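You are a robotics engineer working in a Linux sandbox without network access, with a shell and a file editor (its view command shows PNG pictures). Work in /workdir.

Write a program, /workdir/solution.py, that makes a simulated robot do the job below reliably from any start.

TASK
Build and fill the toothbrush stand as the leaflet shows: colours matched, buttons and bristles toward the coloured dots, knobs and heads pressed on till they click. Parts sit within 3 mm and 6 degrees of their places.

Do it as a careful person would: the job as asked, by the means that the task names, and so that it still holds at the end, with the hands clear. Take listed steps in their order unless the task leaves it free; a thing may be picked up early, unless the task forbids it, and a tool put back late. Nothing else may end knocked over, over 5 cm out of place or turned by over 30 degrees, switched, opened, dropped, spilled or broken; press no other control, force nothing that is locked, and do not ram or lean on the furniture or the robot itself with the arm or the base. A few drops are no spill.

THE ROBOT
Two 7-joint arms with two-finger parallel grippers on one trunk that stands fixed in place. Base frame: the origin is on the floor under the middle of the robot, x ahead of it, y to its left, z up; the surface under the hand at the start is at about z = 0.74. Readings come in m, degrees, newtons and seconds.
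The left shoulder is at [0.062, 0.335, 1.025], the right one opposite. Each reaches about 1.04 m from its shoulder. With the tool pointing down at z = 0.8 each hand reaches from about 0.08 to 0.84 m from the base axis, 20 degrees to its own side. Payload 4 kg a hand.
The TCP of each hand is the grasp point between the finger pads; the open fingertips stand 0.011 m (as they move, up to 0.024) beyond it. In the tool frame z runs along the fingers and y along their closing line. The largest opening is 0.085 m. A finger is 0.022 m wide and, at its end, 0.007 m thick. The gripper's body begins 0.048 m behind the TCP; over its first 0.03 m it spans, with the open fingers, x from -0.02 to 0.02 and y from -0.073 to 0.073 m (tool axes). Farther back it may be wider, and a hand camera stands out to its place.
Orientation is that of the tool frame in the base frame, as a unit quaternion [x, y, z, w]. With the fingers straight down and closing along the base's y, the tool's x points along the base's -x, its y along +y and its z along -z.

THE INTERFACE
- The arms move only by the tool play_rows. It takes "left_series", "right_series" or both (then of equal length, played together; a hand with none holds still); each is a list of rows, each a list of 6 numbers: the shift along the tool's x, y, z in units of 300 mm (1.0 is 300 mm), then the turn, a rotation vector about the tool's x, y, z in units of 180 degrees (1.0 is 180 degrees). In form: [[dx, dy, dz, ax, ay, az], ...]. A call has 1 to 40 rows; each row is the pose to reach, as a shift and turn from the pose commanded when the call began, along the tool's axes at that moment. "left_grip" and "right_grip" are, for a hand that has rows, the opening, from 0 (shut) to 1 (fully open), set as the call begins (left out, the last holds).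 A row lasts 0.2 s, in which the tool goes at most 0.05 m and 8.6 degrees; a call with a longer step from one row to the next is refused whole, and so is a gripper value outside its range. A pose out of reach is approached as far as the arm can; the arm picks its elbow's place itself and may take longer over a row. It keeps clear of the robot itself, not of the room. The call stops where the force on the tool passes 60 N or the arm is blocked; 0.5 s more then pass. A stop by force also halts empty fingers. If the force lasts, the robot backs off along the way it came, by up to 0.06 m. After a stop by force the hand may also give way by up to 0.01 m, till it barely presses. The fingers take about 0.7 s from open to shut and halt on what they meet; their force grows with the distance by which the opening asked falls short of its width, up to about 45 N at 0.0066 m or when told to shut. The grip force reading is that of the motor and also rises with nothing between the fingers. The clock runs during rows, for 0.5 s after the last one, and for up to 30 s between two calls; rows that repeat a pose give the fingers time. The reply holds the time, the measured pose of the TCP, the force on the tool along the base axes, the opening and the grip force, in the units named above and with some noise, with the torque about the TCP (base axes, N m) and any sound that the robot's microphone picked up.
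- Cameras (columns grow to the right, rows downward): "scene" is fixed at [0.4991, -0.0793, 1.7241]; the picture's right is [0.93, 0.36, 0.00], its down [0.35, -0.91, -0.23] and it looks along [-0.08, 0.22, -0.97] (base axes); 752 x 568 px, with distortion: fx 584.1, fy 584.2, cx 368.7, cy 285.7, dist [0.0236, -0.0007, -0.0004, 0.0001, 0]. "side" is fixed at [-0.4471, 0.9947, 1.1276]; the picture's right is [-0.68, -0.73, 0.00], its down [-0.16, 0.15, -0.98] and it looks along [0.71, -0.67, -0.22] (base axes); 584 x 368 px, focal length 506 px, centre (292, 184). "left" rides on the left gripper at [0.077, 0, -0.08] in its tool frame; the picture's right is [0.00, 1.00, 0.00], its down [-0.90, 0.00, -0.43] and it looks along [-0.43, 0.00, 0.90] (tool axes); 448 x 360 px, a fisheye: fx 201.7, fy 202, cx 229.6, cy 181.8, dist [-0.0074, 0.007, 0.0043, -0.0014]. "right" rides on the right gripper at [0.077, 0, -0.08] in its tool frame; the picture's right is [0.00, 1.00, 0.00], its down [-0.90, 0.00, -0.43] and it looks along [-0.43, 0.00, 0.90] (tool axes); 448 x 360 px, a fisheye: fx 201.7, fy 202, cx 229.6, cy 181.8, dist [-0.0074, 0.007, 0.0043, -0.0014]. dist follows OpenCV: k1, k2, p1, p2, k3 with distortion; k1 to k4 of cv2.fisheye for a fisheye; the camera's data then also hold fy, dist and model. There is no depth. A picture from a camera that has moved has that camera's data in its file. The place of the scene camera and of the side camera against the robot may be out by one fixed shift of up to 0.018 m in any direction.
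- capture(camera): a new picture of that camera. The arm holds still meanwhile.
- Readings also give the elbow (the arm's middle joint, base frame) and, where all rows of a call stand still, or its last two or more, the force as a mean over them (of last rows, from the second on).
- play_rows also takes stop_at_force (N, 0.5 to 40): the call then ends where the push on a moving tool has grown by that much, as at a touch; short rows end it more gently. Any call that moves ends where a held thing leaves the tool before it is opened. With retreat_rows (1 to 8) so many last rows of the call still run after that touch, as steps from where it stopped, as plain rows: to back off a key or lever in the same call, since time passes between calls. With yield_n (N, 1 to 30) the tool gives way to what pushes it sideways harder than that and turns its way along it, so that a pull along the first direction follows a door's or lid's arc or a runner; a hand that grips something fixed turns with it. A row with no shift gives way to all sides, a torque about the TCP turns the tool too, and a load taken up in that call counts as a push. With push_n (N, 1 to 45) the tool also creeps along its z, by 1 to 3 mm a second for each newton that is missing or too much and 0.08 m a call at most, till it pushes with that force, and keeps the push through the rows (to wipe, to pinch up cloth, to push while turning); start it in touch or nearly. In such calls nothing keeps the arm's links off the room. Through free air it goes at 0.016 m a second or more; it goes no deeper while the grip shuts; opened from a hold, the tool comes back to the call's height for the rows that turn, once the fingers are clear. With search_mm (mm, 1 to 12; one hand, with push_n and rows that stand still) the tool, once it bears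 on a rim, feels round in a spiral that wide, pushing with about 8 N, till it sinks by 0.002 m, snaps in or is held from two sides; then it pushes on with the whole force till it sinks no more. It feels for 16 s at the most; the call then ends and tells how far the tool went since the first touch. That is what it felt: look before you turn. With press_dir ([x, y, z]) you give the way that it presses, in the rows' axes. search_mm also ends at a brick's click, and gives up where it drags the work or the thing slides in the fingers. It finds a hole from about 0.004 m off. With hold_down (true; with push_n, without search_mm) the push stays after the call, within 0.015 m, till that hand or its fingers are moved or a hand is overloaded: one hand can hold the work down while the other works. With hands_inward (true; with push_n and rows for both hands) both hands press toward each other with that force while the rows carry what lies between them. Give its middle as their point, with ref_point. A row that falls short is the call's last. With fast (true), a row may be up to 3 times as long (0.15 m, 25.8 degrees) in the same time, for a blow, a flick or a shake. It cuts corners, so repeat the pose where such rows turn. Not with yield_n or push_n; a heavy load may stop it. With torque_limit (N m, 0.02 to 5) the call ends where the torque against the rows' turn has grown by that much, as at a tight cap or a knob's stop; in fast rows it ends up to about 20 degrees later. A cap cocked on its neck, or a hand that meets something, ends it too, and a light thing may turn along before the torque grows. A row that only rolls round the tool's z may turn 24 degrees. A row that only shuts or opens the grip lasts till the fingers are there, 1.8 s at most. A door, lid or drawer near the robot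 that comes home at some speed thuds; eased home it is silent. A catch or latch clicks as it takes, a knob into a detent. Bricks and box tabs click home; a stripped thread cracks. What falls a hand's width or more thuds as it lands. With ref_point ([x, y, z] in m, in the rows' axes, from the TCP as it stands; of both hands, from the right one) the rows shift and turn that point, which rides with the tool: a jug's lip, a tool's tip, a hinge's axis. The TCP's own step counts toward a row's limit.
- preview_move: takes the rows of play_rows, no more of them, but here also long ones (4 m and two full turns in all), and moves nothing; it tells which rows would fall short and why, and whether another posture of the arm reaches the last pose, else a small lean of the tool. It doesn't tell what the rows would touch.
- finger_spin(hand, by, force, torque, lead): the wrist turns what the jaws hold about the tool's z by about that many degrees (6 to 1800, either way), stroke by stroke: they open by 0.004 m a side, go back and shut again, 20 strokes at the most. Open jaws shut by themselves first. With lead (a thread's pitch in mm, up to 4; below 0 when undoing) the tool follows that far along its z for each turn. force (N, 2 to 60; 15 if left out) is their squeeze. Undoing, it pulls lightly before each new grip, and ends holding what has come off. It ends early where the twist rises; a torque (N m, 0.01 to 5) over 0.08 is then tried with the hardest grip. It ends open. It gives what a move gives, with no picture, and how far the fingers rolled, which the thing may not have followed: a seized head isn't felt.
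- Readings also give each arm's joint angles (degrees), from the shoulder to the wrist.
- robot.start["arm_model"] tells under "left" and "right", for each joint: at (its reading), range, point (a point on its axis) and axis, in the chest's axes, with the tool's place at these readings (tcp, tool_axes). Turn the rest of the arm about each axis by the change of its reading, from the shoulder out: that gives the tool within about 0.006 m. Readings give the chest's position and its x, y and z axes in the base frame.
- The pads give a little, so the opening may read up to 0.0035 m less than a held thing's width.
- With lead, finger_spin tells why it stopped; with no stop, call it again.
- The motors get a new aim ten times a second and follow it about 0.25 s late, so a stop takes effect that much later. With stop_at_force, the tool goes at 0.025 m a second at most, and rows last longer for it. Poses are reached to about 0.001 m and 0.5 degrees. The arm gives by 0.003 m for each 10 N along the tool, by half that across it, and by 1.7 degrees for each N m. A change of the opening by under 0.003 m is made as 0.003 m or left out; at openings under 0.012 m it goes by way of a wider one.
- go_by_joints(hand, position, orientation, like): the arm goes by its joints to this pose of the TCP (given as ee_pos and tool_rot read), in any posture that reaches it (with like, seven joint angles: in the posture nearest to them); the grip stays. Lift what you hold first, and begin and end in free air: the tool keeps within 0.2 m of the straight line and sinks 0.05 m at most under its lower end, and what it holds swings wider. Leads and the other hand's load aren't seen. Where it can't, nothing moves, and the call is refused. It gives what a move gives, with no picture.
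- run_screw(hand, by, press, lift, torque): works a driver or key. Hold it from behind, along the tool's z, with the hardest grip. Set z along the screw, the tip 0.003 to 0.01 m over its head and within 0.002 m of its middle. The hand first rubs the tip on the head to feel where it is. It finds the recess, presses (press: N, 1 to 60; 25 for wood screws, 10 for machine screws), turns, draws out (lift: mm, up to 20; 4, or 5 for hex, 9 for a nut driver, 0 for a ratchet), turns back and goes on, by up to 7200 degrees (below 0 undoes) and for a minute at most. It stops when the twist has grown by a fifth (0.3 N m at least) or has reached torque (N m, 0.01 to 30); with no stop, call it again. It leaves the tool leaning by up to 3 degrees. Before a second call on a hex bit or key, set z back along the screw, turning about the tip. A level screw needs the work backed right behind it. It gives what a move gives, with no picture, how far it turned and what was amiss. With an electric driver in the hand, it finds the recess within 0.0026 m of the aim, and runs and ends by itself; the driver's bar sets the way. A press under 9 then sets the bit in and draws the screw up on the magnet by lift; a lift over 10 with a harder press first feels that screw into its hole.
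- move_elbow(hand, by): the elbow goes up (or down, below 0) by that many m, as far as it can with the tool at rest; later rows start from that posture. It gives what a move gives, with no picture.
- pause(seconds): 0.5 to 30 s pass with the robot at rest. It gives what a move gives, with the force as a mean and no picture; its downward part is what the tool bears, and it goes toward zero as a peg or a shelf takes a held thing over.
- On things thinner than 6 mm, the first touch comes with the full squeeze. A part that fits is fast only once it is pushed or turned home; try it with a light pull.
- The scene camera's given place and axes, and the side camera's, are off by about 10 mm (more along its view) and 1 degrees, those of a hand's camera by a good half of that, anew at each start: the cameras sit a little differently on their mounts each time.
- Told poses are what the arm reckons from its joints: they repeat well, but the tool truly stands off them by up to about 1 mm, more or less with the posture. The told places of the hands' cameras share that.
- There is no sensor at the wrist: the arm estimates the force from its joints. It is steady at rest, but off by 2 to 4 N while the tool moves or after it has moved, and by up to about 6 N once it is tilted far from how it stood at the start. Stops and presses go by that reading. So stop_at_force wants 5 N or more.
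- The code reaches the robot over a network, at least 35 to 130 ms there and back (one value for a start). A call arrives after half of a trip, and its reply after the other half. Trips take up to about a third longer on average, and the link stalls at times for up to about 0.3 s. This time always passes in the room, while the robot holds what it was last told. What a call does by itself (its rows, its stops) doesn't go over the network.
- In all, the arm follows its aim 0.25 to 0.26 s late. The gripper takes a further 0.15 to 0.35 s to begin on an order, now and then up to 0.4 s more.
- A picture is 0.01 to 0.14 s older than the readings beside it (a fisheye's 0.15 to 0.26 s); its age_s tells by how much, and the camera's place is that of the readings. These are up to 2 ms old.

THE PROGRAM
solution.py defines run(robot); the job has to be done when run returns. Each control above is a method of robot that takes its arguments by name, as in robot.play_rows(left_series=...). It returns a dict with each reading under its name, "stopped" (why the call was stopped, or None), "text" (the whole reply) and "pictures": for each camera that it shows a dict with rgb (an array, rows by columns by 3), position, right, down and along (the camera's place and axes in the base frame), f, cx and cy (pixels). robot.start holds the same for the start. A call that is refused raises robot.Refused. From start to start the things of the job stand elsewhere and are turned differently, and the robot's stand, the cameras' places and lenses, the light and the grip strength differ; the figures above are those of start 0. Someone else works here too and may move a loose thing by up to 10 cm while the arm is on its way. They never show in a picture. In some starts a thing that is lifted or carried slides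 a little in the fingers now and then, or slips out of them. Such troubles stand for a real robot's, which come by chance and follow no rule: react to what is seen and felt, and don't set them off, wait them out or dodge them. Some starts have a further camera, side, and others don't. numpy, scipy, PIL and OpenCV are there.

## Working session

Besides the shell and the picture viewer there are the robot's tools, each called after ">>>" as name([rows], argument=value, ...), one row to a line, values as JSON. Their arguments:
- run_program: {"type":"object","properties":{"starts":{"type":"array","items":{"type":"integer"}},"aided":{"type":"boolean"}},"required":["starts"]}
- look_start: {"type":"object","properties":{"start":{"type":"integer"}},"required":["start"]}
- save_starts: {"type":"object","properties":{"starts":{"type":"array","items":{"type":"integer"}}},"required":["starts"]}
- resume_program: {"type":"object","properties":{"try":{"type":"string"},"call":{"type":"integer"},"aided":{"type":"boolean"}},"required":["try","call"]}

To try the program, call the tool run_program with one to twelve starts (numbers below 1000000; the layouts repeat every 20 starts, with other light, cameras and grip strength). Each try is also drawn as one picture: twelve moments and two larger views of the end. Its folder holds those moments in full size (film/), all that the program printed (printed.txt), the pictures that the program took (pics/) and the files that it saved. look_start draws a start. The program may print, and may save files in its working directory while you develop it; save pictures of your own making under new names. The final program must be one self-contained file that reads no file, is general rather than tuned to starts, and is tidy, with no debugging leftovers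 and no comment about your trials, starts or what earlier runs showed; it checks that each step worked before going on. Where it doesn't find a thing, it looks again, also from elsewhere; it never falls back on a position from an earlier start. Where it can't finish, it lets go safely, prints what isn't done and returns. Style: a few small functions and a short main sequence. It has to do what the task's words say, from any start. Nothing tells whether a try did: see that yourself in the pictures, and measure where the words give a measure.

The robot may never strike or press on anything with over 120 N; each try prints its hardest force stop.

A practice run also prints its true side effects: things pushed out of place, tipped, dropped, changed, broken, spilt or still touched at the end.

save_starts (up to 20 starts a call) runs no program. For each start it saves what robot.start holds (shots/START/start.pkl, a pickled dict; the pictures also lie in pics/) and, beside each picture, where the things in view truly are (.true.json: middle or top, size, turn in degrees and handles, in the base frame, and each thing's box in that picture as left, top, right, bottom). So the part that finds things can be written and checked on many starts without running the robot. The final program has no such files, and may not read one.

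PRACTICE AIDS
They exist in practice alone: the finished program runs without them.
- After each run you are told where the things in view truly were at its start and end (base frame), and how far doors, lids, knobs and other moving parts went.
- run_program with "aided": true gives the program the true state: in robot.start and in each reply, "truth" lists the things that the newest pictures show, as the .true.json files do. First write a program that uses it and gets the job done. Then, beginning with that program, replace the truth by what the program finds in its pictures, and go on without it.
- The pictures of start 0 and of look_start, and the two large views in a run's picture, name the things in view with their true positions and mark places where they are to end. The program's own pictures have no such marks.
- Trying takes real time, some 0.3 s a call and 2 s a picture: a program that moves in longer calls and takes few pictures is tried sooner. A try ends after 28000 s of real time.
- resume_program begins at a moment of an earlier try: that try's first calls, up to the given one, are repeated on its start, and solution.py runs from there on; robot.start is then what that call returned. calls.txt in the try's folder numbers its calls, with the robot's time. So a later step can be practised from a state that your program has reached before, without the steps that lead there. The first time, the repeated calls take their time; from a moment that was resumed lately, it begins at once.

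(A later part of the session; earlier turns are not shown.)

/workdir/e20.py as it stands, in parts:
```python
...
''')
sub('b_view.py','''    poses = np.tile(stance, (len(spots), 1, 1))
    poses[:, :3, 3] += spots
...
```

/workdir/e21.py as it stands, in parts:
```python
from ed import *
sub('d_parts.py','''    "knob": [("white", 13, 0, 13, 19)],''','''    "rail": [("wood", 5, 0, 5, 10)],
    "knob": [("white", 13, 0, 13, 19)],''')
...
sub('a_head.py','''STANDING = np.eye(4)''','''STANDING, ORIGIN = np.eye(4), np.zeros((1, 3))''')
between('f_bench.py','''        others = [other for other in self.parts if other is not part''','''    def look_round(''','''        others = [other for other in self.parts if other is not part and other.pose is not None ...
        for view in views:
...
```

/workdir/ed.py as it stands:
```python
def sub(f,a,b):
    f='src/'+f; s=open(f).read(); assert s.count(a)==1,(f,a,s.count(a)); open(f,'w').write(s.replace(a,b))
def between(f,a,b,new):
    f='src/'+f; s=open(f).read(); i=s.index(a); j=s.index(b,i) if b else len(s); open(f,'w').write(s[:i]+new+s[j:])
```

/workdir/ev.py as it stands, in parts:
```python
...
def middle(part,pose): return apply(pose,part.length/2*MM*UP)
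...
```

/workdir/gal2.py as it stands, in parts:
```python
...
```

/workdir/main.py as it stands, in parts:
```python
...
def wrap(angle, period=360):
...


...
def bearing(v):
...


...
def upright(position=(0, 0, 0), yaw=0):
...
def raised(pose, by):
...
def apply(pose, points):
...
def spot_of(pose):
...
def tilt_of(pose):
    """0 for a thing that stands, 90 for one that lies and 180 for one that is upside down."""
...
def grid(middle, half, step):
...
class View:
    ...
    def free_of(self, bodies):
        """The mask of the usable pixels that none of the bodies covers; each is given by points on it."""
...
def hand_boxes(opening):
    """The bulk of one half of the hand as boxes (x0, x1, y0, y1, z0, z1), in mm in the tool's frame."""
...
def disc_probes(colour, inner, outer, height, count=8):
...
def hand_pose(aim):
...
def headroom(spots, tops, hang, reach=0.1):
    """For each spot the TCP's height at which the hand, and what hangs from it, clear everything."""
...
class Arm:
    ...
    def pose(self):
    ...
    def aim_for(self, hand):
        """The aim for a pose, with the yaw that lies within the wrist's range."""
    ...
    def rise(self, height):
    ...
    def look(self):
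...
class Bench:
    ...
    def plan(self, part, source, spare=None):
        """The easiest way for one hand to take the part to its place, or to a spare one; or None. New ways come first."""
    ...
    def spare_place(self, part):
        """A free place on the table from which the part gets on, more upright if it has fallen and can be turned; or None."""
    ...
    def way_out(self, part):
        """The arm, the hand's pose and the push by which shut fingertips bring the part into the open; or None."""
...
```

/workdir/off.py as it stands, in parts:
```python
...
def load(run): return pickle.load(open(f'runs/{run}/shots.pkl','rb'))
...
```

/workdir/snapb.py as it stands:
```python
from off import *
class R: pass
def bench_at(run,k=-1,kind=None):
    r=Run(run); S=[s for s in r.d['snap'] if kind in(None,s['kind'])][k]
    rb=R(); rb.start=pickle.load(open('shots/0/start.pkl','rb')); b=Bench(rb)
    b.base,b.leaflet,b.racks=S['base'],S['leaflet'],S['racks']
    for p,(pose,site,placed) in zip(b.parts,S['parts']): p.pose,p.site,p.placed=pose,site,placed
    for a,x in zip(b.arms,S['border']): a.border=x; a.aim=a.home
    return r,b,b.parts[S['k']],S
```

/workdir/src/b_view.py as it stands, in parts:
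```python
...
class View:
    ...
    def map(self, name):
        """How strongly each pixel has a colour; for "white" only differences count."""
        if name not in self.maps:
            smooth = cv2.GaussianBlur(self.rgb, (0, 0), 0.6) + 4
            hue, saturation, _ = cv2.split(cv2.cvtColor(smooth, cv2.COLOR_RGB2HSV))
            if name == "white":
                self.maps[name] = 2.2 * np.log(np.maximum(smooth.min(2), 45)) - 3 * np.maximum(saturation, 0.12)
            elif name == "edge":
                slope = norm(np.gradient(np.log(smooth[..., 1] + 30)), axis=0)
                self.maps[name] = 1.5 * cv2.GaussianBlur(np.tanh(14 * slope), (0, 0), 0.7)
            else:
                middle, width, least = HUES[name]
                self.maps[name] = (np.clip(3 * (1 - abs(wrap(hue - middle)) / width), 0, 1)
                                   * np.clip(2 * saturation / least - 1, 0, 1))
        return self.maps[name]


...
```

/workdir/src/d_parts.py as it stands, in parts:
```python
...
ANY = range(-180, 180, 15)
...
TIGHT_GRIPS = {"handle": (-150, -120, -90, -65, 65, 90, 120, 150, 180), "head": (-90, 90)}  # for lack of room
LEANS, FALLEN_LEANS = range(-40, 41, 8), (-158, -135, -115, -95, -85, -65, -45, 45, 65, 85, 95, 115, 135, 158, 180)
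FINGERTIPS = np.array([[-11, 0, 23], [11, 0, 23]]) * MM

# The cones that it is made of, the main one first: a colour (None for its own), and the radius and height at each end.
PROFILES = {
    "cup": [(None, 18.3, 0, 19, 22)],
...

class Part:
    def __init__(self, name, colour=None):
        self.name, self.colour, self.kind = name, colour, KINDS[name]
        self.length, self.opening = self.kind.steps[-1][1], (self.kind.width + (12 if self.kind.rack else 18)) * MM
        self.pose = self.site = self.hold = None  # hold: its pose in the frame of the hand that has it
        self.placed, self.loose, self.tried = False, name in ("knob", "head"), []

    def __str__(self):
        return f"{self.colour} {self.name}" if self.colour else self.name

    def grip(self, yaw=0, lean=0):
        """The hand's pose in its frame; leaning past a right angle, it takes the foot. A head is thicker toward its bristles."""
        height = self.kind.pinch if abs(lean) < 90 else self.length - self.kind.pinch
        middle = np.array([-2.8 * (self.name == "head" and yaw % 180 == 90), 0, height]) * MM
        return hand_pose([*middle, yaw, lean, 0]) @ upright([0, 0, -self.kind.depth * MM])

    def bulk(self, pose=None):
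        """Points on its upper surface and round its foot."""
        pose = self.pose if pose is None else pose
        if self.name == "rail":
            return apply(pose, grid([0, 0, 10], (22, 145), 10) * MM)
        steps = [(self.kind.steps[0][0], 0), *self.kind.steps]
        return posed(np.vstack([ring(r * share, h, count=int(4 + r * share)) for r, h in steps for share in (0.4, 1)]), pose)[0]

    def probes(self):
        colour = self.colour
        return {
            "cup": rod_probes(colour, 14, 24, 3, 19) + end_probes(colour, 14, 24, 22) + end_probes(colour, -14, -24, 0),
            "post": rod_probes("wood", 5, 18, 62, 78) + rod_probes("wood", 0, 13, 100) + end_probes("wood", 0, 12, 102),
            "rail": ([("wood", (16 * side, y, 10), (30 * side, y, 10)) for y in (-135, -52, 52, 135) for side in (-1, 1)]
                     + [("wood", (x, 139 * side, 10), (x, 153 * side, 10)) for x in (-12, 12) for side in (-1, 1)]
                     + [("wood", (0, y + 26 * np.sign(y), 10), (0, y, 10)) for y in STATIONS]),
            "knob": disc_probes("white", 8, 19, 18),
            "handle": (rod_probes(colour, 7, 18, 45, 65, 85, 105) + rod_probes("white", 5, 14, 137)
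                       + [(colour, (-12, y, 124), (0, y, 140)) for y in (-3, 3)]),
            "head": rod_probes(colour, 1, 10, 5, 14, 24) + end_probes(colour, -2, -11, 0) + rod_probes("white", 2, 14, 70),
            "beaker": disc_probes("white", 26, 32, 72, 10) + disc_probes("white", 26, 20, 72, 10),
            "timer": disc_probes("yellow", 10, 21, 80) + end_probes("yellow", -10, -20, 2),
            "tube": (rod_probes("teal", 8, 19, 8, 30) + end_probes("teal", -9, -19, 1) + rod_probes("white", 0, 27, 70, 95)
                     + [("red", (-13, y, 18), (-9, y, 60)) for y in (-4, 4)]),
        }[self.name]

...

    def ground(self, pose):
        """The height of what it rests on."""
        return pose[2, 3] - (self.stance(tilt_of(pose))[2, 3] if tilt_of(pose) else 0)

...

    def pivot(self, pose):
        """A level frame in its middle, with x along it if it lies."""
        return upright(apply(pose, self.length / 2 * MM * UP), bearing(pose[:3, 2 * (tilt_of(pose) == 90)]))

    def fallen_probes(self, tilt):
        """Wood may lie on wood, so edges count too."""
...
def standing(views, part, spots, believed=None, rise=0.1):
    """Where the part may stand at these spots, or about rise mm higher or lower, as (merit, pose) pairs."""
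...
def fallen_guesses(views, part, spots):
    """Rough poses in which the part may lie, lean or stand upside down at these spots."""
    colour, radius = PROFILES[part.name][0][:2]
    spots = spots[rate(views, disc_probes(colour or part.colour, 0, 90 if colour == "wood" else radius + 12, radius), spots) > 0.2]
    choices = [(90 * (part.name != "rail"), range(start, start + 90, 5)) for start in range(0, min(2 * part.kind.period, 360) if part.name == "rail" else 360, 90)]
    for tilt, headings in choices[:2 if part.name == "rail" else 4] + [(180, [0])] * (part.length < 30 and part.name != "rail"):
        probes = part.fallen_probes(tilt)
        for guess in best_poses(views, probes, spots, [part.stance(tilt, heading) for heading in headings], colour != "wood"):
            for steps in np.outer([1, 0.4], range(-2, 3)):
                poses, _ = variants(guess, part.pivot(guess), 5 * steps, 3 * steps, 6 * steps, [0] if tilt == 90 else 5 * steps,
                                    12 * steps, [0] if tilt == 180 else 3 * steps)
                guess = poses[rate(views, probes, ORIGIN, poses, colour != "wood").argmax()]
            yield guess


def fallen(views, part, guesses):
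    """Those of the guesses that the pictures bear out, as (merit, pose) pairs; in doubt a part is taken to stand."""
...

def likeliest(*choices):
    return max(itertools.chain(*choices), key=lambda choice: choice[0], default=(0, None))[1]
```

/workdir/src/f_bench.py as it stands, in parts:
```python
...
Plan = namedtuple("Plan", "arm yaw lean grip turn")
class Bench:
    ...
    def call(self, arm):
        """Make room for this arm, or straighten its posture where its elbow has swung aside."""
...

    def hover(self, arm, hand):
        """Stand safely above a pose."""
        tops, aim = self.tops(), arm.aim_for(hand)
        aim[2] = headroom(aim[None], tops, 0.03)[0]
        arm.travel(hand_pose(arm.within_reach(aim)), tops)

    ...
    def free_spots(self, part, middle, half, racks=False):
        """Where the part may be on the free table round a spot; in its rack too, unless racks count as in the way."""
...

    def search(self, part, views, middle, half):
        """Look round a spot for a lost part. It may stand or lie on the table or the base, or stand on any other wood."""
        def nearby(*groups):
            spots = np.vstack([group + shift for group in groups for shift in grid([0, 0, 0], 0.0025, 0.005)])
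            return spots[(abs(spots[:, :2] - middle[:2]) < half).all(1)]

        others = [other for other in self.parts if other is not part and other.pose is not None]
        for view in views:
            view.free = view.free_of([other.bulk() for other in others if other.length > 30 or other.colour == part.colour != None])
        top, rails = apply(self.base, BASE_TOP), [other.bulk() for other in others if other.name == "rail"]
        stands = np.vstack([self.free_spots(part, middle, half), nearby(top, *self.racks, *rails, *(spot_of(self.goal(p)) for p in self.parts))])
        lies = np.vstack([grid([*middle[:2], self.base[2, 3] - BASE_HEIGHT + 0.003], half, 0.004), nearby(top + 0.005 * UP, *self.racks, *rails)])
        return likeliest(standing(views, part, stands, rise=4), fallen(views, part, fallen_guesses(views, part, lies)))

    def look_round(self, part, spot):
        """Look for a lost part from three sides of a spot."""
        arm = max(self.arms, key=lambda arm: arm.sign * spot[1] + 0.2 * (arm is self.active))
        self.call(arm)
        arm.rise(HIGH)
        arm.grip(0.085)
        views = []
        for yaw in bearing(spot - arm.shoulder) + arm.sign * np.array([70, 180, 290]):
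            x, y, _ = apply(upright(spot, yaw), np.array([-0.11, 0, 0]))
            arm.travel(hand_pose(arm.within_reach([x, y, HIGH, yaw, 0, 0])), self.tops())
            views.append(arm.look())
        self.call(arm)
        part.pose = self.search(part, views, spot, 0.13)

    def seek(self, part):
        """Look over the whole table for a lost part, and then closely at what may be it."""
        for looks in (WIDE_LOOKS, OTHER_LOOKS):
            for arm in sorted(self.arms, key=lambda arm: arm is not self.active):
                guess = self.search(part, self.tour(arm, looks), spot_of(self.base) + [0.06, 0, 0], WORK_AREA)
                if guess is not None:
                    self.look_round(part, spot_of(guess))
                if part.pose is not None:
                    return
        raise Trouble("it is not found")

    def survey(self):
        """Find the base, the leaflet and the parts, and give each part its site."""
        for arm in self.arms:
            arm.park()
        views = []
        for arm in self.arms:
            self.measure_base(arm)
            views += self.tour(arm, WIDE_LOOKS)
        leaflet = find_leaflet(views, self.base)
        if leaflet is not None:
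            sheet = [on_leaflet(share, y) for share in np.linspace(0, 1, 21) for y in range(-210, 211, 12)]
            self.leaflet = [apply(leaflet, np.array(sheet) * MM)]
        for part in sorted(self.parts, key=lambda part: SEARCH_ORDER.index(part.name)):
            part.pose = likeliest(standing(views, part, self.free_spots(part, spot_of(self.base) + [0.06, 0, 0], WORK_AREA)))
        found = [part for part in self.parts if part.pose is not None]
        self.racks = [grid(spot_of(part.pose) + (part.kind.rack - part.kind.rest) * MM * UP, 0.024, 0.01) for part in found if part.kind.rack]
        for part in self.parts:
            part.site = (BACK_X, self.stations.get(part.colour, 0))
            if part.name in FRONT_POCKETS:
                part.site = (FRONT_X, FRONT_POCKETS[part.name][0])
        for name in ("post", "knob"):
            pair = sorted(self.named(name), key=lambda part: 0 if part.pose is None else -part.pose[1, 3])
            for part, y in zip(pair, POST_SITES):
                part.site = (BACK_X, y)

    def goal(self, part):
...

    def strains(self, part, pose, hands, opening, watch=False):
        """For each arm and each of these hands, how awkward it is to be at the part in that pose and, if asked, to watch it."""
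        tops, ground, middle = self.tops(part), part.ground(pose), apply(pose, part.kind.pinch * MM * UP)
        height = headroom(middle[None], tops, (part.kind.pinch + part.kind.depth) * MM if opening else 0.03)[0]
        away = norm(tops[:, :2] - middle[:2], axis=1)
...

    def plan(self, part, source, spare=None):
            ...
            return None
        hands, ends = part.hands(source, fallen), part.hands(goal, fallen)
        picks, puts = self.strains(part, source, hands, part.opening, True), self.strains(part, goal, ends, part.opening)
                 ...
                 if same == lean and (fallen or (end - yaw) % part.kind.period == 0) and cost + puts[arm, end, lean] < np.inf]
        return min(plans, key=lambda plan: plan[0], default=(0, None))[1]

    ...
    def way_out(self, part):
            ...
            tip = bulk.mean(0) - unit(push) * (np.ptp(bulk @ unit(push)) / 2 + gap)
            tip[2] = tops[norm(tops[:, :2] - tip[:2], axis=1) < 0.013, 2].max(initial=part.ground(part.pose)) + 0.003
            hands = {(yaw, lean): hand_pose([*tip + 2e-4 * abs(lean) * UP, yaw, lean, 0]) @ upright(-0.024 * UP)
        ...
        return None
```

View /workdir/v/a.png

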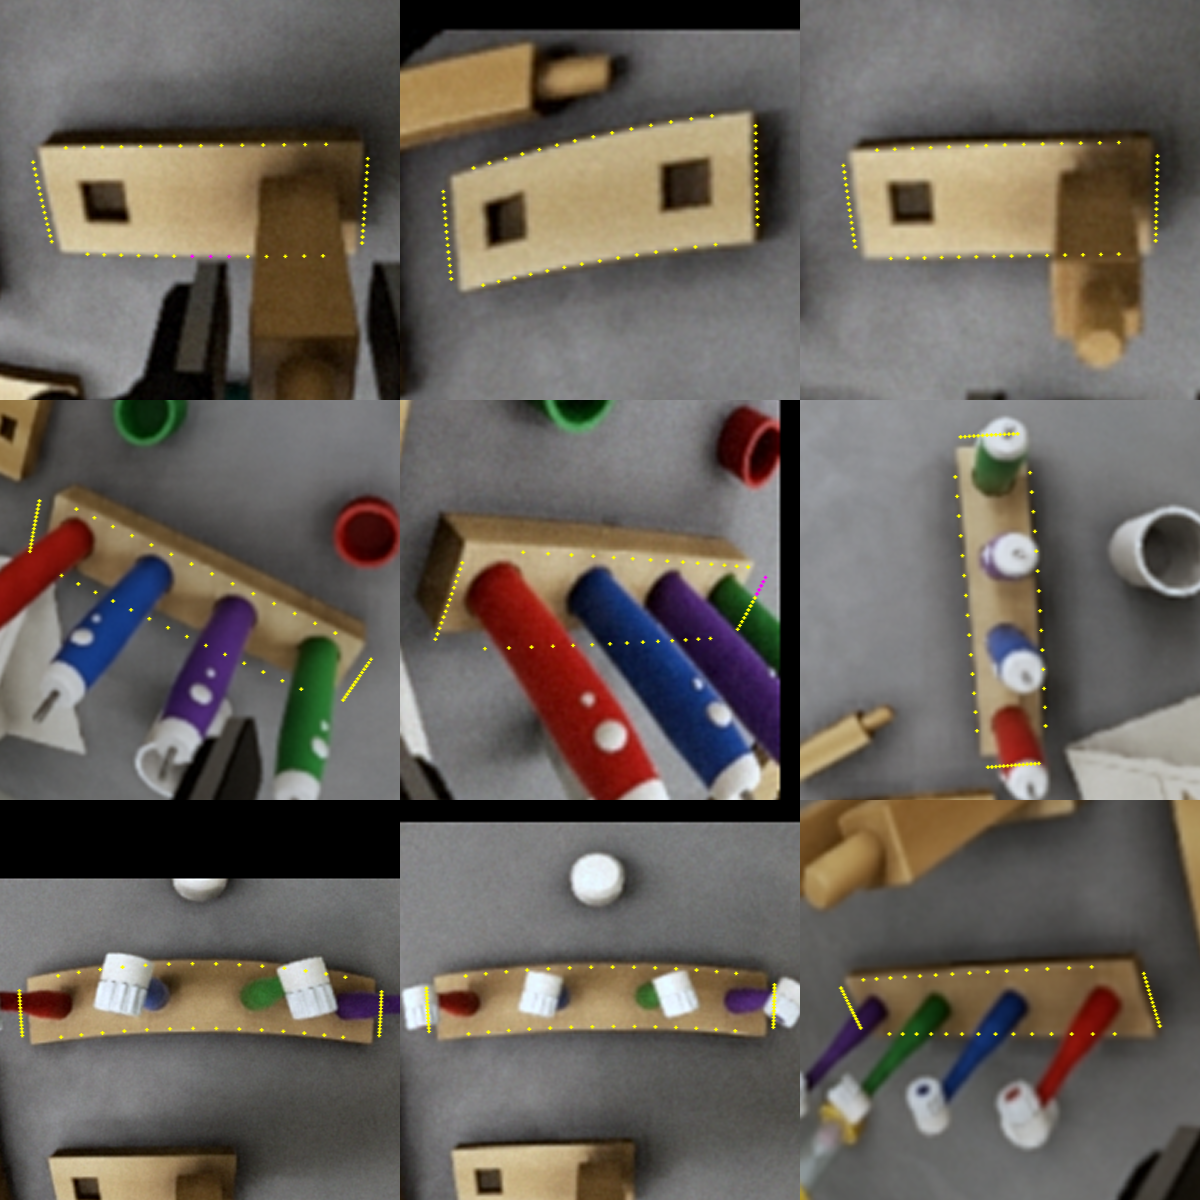

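```bash
cd /workdir && cat > e22.py <<'EOF'
from ed import *
between('f_bench.py','''    def search(self, part''','''    def seek(''','''    def search(self, part, views, middle, half):
        """Look round a spot for a lost part. It may stand, lie or lean on the table or on any wood, but is not sunk in them."""
        def nearby(*groups):
            spots = np.vstack([group + shift for group in groups for shift in grid([0, 0, 0], 0.0025, 0.005)])
            return spots[(abs(spots[:, :2] - middle[:2]) < half).all(1)]

        def sunk(pose):
            core = apply(pose, np.outer(np.linspace(0.15, 0.85, 6), part.length * MM * UP))
            x, y, z = (tops[:, None] - core).T
            return tilt_of(pose) < 180 and (core[:, 2].min() < TABLE or ((np.hypot(x, y) < 0.007) & (z > 0) & (z < 0.04)).any())

        others, tops = [other for other in self.parts if other is not part and other.pose is not None], self.tops(part)
        for view in views:
            view.free = view.free_of([other.bulk() for other in others if other.length > 30 or other.colour == (part.colour or "")])
        wood = nearby(apply(self.base, BASE_TOP), *self.racks, *(other.bulk() for other in others if other.name == "rail"))
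        stands = np.vstack([self.free_spots(part, middle, half), wood, nearby(*(spot_of(self.goal(p)) for p in self.parts))])
        lies = np.vstack([self.free_spots(part, middle, half, True), wood]) + 0.004 * UP
        choices = itertools.chain(standing(views, part, stands, rise=4),
                                  (choice for choice in fallen(views, part, fallen_guesses(views, part, lies)) if not sunk(choice[1])))
        return likeliest(choices)

    def look_round(self, part, spot):
        """Look for a lost part from three sides of a spot, and then from closer by."""
        views = []
        for height, away, half, yaws in ((HIGH, 0.11, 0.2, (70, 180, 290)), (TABLE + 0.2, 0.05, 0.11, (260, 150, 50))):
            arm = max(self.arms, key=lambda arm: arm.sign * spot[1] + 0.2 * (arm is self.active))
            self.call(arm)
            arm.rise(HIGH)
            arm.grip(0.085)
            for yaw in bearing(spot - arm.shoulder) + arm.sign * np.array(yaws):
                x, y, _ = apply(upright(spot, yaw), np.array([-away, 0, 0]))
                self.hover(arm, hand_pose([x, y, 0, yaw, 0, 0]), height)
                views.append(arm.look())
            part.pose = self.search(part, views, spot, half)
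            spot = spot if part.pose is None else spot_of(part.pivot(part.pose))
        self.call(arm)

''')
sub('f_bench.py','''    def hover(self, arm, hand):
        """Stand safely above a pose."""
        tops, aim = self.tops(), arm.aim_for(hand)
        aim[2] = headroom(aim[None], tops, 0.03)[0]''','''    def hover(self, arm, hand, least=TABLE):
        """Stand safely above a pose."""
        tops, aim = self.tops(), arm.aim_for(hand)
        aim[2] = max(headroom(aim[None], tops, 0.03)[0], least)''')
sub('f_bench.py','''MM * UP, 0.024, 0.01) for part''','''MM * UP, (0.02, 0.024), 0.01) for part''')
sub('f_bench.py','''self.look_round(part, spot_of(guess))''','''self.look_round(part, spot_of(part.pivot(guess)))''')
sub('d_parts.py','''def likeliest(*choices):
    return max(itertools.chain(*choices), key''','''def likeliest(choices):
    return max(choices, key''')
sub('f_bench.py','''        choices = itertools.chain(standing(views, part, stands, rise=4),
                                  (choice for choice in fallen(views, part, fallen_guesses(views, part, lies)) if not sunk(choice[1])))
        return likeliest(choices)''','''        down = [choice for choice in fallen(views, part, fallen_guesses(views, part, lies)) if not sunk(choice[1])]
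        return likeliest([*standing(views, part, stands, rise=4), *down])''')
between('d_parts.py','''    choices = [(90 * (part.name != "rail")''','''        probes = part.fallen_probes(tilt)''','''    choices = [(0, range(-90, 90, 3))] if part.name == "rail" else [(90, range(first, first + 90, 5)) for first in range(0, 360, 90)]
    for tilt, headings in choices + [(180, [0])] * (part.name in ("cup", "knob")):
''')
s=open('snapb.py').read().replace("S['racks']","[grid(k.mean(0),(.02,.024),.01) for k in S['racks']]"); open('snapb.py','w').write(s)
EOF
python e22.py && HALF=.2 OMP_NUM_THREADS=1 python ev.py | grep -v 'head BAD true \[\]'
```

```text
7 70 7 beaker BAD true [290 336 766] found (array([463, -53, 770]), 89) far 2s
13 71 3 knob BAD true [438 -81 758] found (array([438, -81, 767]), 0)  2s
23 72 2 rail BAD true [] found (array([336, -13, 744]), 0) far 4s
24 72 3 knob BAD true [] found (array([ 507, -198,  757]), 0) far 2s
25 72 4 handle BAD true [] found (array([688, -78, 753]), 89) far 1s
26 72 5 handle BAD true [] found (array([457, 418, 754]), 88) far 1s
29 72 8 beaker BAD true [] found (array([445, 188, 765]), 88) far 2s
30 72 9 timer BAD true [] found (array([388, -40, 770]), 81) far 1s
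54 75 8 beaker BAD true [ 94 373  26] found (array([ 472, -147,  788]), 84) far 3s
55 75 9 timer MISS true [ 538 -217  767] found None  0s
60 76 3 knob MISS true [414 -36 796] found None  2s
76 77 8 beaker BAD true [288 111 766] found (array([314, -60, 767]), 81) far 2s
ok 51 bad 22 miss 2 out 4 mean t 2.3
```

```bash
cd /workdir && cat > e23.py <<'EOF'
from ed import *
s=open('src/d_parts.py').read(); i=s.index('PROFILES = {'); j=s.index('class Part'); s=s[:i]+s[i:j].replace('"white"','"pale"')+s[j:]; open('src/d_parts.py','w').write(s)
sub('b_view.py','''            elif name == "edge":''','''            elif name == "pale":
                self.maps[name] = np.maximum(self.map("white"), np.percentile(self.map("white")[self.free > 0], 60))
            elif name == "edge":''')
sub('b_view.py','''"""How strongly each pixel has a colour; for "white" only differences count."""''','''"""How strongly each pixel has a colour, or is on an edge. For white, and pale beside the table, only differences count."""''')
EOF
python e23.py && HALF=.2 OMP_NUM_THREADS=1 python ev.py | grep -v 'head BAD true \[\]'; python gal2.py 7 54 76 29 15 57 32 13
```

```text
13 71 3 knob BAD true [438 -81 758] found (array([438, -81, 767]), 0)  1s
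23 72 2 rail BAD true [] found (array([336, -13, 744]), 0) far 4s
24 72 3 knob BAD true [] found (array([ 507, -200,  750]), 175) far 1s
25 72 4 handle BAD true [] found (array([688, -78, 753]), 89) far 1s
26 72 5 handle BAD true [] found (array([457, 418, 754]), 88) far 1s
29 72 8 beaker BAD true [] found (array([445, 188, 765]), 88) far 1s
30 72 9 timer BAD true [] found (array([388, -40, 770]), 81) far 1s
55 75 9 timer MISS true [ 538 -217  767] found None  0s
60 76 3 knob MISS true [414 -36 796] found None  0s
65 76 8 beaker BAD true [281 332 766] found (array([277, 344, 767]), 84)  2s
ok 50 bad 20 miss 2 out 7 mean t 2.0
```

View /workdir/v/a.png

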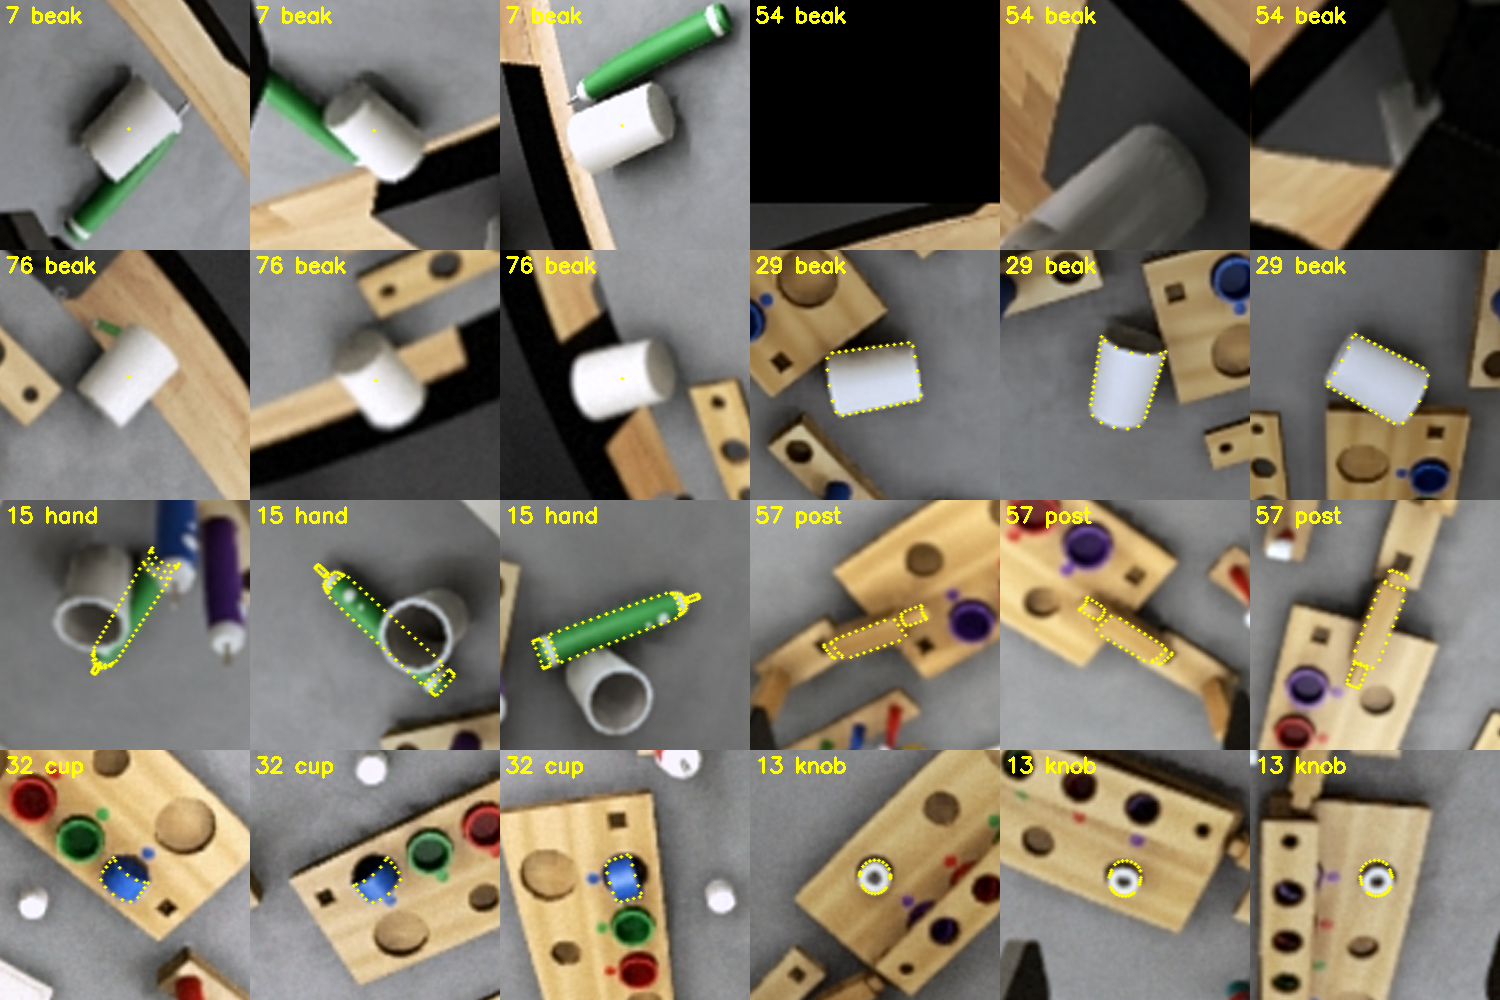

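```bash
cd /workdir && python - <<'EOF'
from ed import *
sub('d_parts.py','''disc_probes("white", 8, 19, 18),''','''disc_probes("white", 8, 19, 18) + disc_probes("white", 0, 19, 20, 4),''')
EOF
cat > evp.py <<'EOF'
"""which of the found poses can be planned"""
from snapb import *
import sys
from multiprocessing import Pool
def one(n):
    x=R[n]; r,b,part,S=bench_at(x['run'],x['k'],'search'); part.pose=x['pose']; t=time.time()
    how='direct' if b.plan(part,part.pose) else None
    if not how:
        p=b.spare_place(part); how=p is not None and 'spare%d'%tilt_of(p)
    if not how: how='WAY' if b.way_out(part) else 'NONE'
    return n,x['name'],(x['m']*1e3).round().astype(int),int(np.degrees(np.arccos(np.clip(x['pose'][2,2],-1,1)))),how,time.time()-t
R=pickle.load(open(os.environ.get('CASES','cases.pkl') if (os:=__import__('os')) else 0,'rb'))
if __name__=='__main__':
    N=[int(a) for a in sys.argv[1:]] or [n for n,x in enumerate(R) if x['pose'] is not None]
    with Pool(2) as p: O=p.map(one,N,1)
    from collections import Counter
    for o in O:
        if o[4] in('WAY','NONE') or sys.argv[1:]: print(*o[:5],'%.0fs'%o[5])
    print(Counter(o[4] for o in O),'t %.1f'%np.mean([o[5] for o in O]))
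EOF
HALF=.2 OMP_NUM_THREADS=1 python ev.py | tail -1; OMP_NUM_THREADS=1 python evp.py
```

```text
ok 50 bad 20 miss 2 out 7 mean t 1.8
1 post [ 401 -329  750] 90 WAY 1s
3 handle [ 677 -101  753] 89 WAY 1s
9 tube [ 579 -152  751] 98 WAY 1s
11 post [ 500 -193  758] 101 WAY 1s
14 handle [616  23 754] 90 WAY 1s
15 handle [671 371 753] 88 NONE 1s
17 head [ 525 -204  751] 88 WAY 1s
18 beaker [495 211 766] 86 WAY 1s
24 knob [ 507 -200  750] 175 NONE 5s
25 handle [688 -78 753] 89 WAY 1s
31 tube [479   4 775] 86 WAY 1s
32 cup [452 128 765] 92 WAY 1s
35 post [ 520 -263  749] 89 NONE 1s
36 post [ 521 -262  750] 89 NONE 1s
38 knob [ 619 -191  750] 176 NONE 6s
47 post [ 580 -223  751] 90 NONE 1s
56 tube [ 656 -182  750] 96 NONE 1s
59 rail [412  11 775] 8 NONE 0s
69 post [ 609 -220  749] 89 WAY 1s
77 timer [ 708 -141  758] 89 WAY 1s
Counter({'spare90': 20, 'direct': 17, 'spare0': 13, 'WAY': 12, 'NONE': 8}) t 0.7
```

```bash
cd /workdir && cat > e24.py <<'EOF'
from ed import *
between('d_parts.py','''    def grip(self, yaw=0''','''    def bulk(self''','''    def grip(self, yaw=0, lean=0, height=None):
        """The hand's pose in its frame when it takes it at that height. A head is thicker toward its bristles."""
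        middle = np.array([-2.8 * (self.name == "head" and yaw % 180 == 90), 0, height or self.kind.pinch]) * MM
        return hand_pose([*middle, yaw, lean, 0]) @ upright([0, 0, -self.kind.depth * MM])

    def grips(self, fallen):
        """Its grips as (yaw, lean, height). Leaning past a right angle, the hand takes the foot; square to it, any spot."""
        if not fallen:
            return list(itertools.product((*self.kind.grips, *TIGHT_GRIPS.get(self.name, ())), LEANS, [self.kind.pinch]))
        ends = [(lean, self.kind.pinch if abs(lean) < 90 else self.length - self.kind.pinch) for lean in FALLEN_LEANS]
        sides = itertools.product((-110, -90, -70, 70, 90, 110), np.linspace(0.2, 0.8, self.length // 25 + 1) * self.length)
        return [(yaw, *grip) for grip in (*ends, *sides) for yaw in ANY]

''')
between('d_parts.py','''    def ground(self, pose):''','''    def pivot(self''','')
sub('d_parts.py','''FINGERTIPS = np.array([[-11, 0, 23], [11, 0, 23]]) * MM
''','')
sub('f_bench.py','''    def strains(self''','''    def floor(self, points):
        """The height of the table, the base or the rack under each point."""
        wood = np.vstack([apply(self.base, BASE_TOP), *self.racks])
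        near = norm(points[:, None, :2] - wood[:, :2], axis=2) < 0.008
        return np.where(near, wood[:, 2], self.base[2, 3] - BASE_HEIGHT).max(1)

    def hands(self, part, pose, fallen):
        """For each grip that can be had, the pose of the hand; it points down and keeps its fingertips off the floor."""
        half, hands = part.opening / MM / 2, {}
        lowest = np.array([(101, 0, -78), *itertools.product((-11, 11), (-half - 7, -half, half, half + 7), [23])]) * MM
        for grip in part.grips(fallen):
            hand = pose @ part.grip(*grip)
            if hand[2, 2] < -0.66 and abs(hand[2, 1]) < (0.12 if tilt_of(pose) == 90 else 0.45):
                points = apply(hand, lowest)
                lift = max(0, *(self.floor(points) + 0.002 - points[:, 2]))
                if points[1:, 2].min() + lift < apply(pose, grip[2] * MM * UP)[2] + 0.002:
                    hands[grip] = raised(hand, lift)
        return hands

    def strains(self''')
sub('f_bench.py','''self.tops(part), part.ground(pose), apply(''','''self.tops(part), pose[2, 3] * (not tilt_of(pose)), apply(''')
between('f_bench.py','''        hands, ends = part.hands''','''        return min(plans''','''        hands, ends = self.hands(part, source, fallen), self.hands(part, goal, fallen)
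        picks, puts = self.strains(part, source, hands, part.opening, True), self.strains(part, goal, ends, part.opening)
        plans = [(cost + puts[arm, end, lean, height] + (not fallen) * ((lean / 22) ** 2 + 6 * (yaw not in part.kind.grips))
                  + abs(wrap(end - yaw)) / 900 + 0.2 * (arm is not self.active) + fallen * abs(height - part.length / 2) / 60
                  + sum(1 / (1 + abs(wrap(yaw - old.yaw)) / 40 + abs(lean - old.lean) / 12) for old in part.tried if old.arm is arm),
                  Plan(arm, yaw, lean, inv(source) @ hands[yaw, lean, height], end - yaw))
                 for (arm, yaw, lean, height), cost in picks.items() if cost < np.inf for end, *same in ends
                 if same == [lean, height] and (fallen or (end - yaw) % part.kind.period == 0) and puts[arm, end, lean, height] < np.inf]
''')
sub('f_bench.py','''.max(initial=part.ground(part.pose)) + 0.003''','''.max(initial=TABLE) + 0.003''')
EOF
python e24.py && OMP_NUM_THREADS=1 python evp.py
```

```text
0 post [494  18 781] 89 WAY 3s
3 handle [ 677 -101  753] 89 WAY 2s
11 post [ 500 -193  758] 101 WAY 3s
14 handle [616  23 754] 90 WAY 5s
15 handle [671 371 753] 88 NONE 3s
18 beaker [495 211 766] 86 WAY 2s
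25 handle [688 -78 753] 89 WAY 3s
32 cup [452 128 765] 92 WAY 2s
35 post [ 520 -263  749] 89 NONE 3s
36 post [ 521 -262  750] 89 NONE 2s
38 knob [ 619 -191  750] 176 NONE 7s
45 tube [451  -3 773] 93 NONE 2s
47 post [ 580 -223  751] 90 NONE 2s
56 tube [ 656 -182  750] 96 NONE 3s
77 timer [ 708 -141  758] 89 WAY 3s
Counter({'spare90': 22, 'direct': 18, 'spare0': 15, 'WAY': 8, 'NONE': 7}) t 1.5
```

```bash
cd /workdir && cat > t62.py <<'EOF'
from snapb import *
import sys
R=pickle.load(open('cases.pkl','rb'))
C=main.clearance; rec=[]
def c(hand,opening,points):
    g=C(hand,opening,points)
    if len(points):
        x0,x1,_,y1,z0,z1=hand_boxes(opening).T; x,y,z=apply(inv(hand),points).T[...,None]/MM
        d=norm(np.maximum([np.maximum(x0-x,x-x1),abs(y)-y1,np.maximum(z0-z,z-z1)],0),axis=0); k=np.unravel_index(d.argmin(),d.shape)
        rec.append(((d<1).any(1).sum(),round(g*1e3,1),tuple((points[k[0]]*1e3).round()),k[1],tuple((hand[:3,3]*1e3).round())))
    return g
main.clearance=c
for a in sys.argv[1:]:
    x=R[int(a)]; r,b,part,S=bench_at(x['run'],x['k'],'search'); part.pose=x['pose']; rec.clear()
    H=b.hands(part,part.pose,True); P=b.strains(part,part.pose,H,part.opening,True)
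    ok=[(k[0].side[0],*np.round(k[1:]),round(v,1)) for k,v in P.items() if v<np.inf]
    print(a,part,(x['m']*1e3).round(),'head %.0f'%bearing(part.pose[:3,2]),'hands',len(H),'reach',len(rec),'ok',len(ok),ok[:4])
    for q in sorted(set(rec),key=lambda q:(q[0],-q[1]))[:3]: print('     ',*[np.array(e) for e in q])
EOF
python t62.py 0 11 35 47 38 45 56 32 18 3 77 2>&1 | sed 's/np.float64//g'
```

```text
0 post [494.  18. 781.] head -94 hands 42 reach 82 ok 0 []
      6 0.0 [501.   7. 771.] 0 [493.  -3. 787.]
      7 0.0 [501.   7. 771.] 0 [493.  -0. 789.]
      7 0.0 [501.   7. 771.] 0 [493.  -0. 790.]
11 post [ 500. -193.  758.] head -93 hands 24 reach 34 ok 8 [('l', (0.0), (-110.0), (21.0), (4.0)), ('l', (0.0), (-110.0), (36.0), (20.1)), ('l', (-180.0), (110.0), (21.0), (4.0)), ('l', (-180.0), (110.0), (36.0), (20.1))]
      0 5.5 [ 482. -147.  759.] 0 [ 501. -161.  786.]
      0 1.0 [ 475. -184.  755.] 0 [ 501. -176.  778.]
      1 0.2 [ 475. -184.  755.] 0 [ 501. -176.  777.]
35 post [ 520. -263.  749.] head -82 hands 41 reach 43 ok 0 []
      24 0.0 [ 559. -290.  825.] 3 [ 522. -278.  774.]
      27 0.0 [ 557. -296.  825.] 3 [ 522. -278.  774.]
      29 0.0 [ 459. -222.  827.] 3 [ 516. -232.  774.]
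47 post [ 580. -223.  751.] head 41 hands 14 reach 14 ok 6 [('r', np.int64(0), np.int64(-135), np.int64(37), (16.0)), ('r', np.int64(0), np.int64(-115), np.int64(37), (13.0)), ('r', np.int64(-180), np.int64(115), np.int64(37), (13.0)), ('r', np.int64(-180), np.int64(135), np.int64(37), (10.9))]
      0 3.4 [ 585. -248.  750.] 0 [ 555. -245.  770.]
      0 1.9 [ 585. -248.  750.] 0 [ 564. -237.  776.]
      0 1.6 [ 596. -256.  790.] 1 [ 566. -235.  778.]
38 knob [ 619. -191.  750.] head -157 hands 116 reach 124 ok 0 []
      1 0.7 [ 558. -194.  789.] 2 [ 616. -179.  769.]
      2 0.3 [ 638. -197.  755.] 0 [ 619. -178.  768.]
      7 0.0 [ 632. -198.  755.] 0 [ 620. -184.  770.]
45 tube [451.  -3. 773.] head 104 hands 40 reach 78 ok 0 []
      4 0.0 [416.  31. 769.] 0 [440.  42. 786.]
      4 0.0 [418.   1. 769.] 0 [447.  12. 784.]
      4 0.0 [419.  -9. 769.] 0 [448.  10. 786.]
56 tube [ 656. -182.  750.] head 81 hands 40 reach 34 ok 0 []
      1 0.0 [ 712. -237.  798.] 2 [ 648. -231.  775.]
      1 0.0 [ 712. -237.  798.] 2 [ 649. -229.  777.]
      6 0.0 [ 712. -225.  798.] 2 [ 651. -215.  774.]
32 blue cup [452. 128. 765.] head 10 hands 18 reach 32 ok 0 []
      2 0.0 [462.  93. 771.] 0 [467. 130. 786.]
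      2 0.0 [462.  93. 771.] 0 [461. 129. 785.]
      4 0.0 [452.  96. 771.] 0 [433. 124. 785.]
18 beaker [495. 211. 766.] head 93 hands 0 reach 0 ok 0 []
3 red handle [ 677. -101.  753.] head -87 hands 54 reach 28 ok 0 []
      32 0.0 [ 699. -152.  757.] 0 [ 679. -148.  770.]
      33 0.0 [ 698. -140.  757.] 0 [ 679. -133.  769.]
      38 0.0 [695. -80. 758.] 0 [676. -75. 768.]
77 timer [ 708. -141.  758.] head -56 hands 36 reach 24 ok 0 []
      4 0.0 [ 744. -136.  758.] 0 [ 713. -148.  768.]
      10 0.0 [ 724. -118.  752.] 0 [ 704. -135.  768.]
      12 0.0 [ 724. -118.  752.] 0 [ 703. -134.  765.]
```

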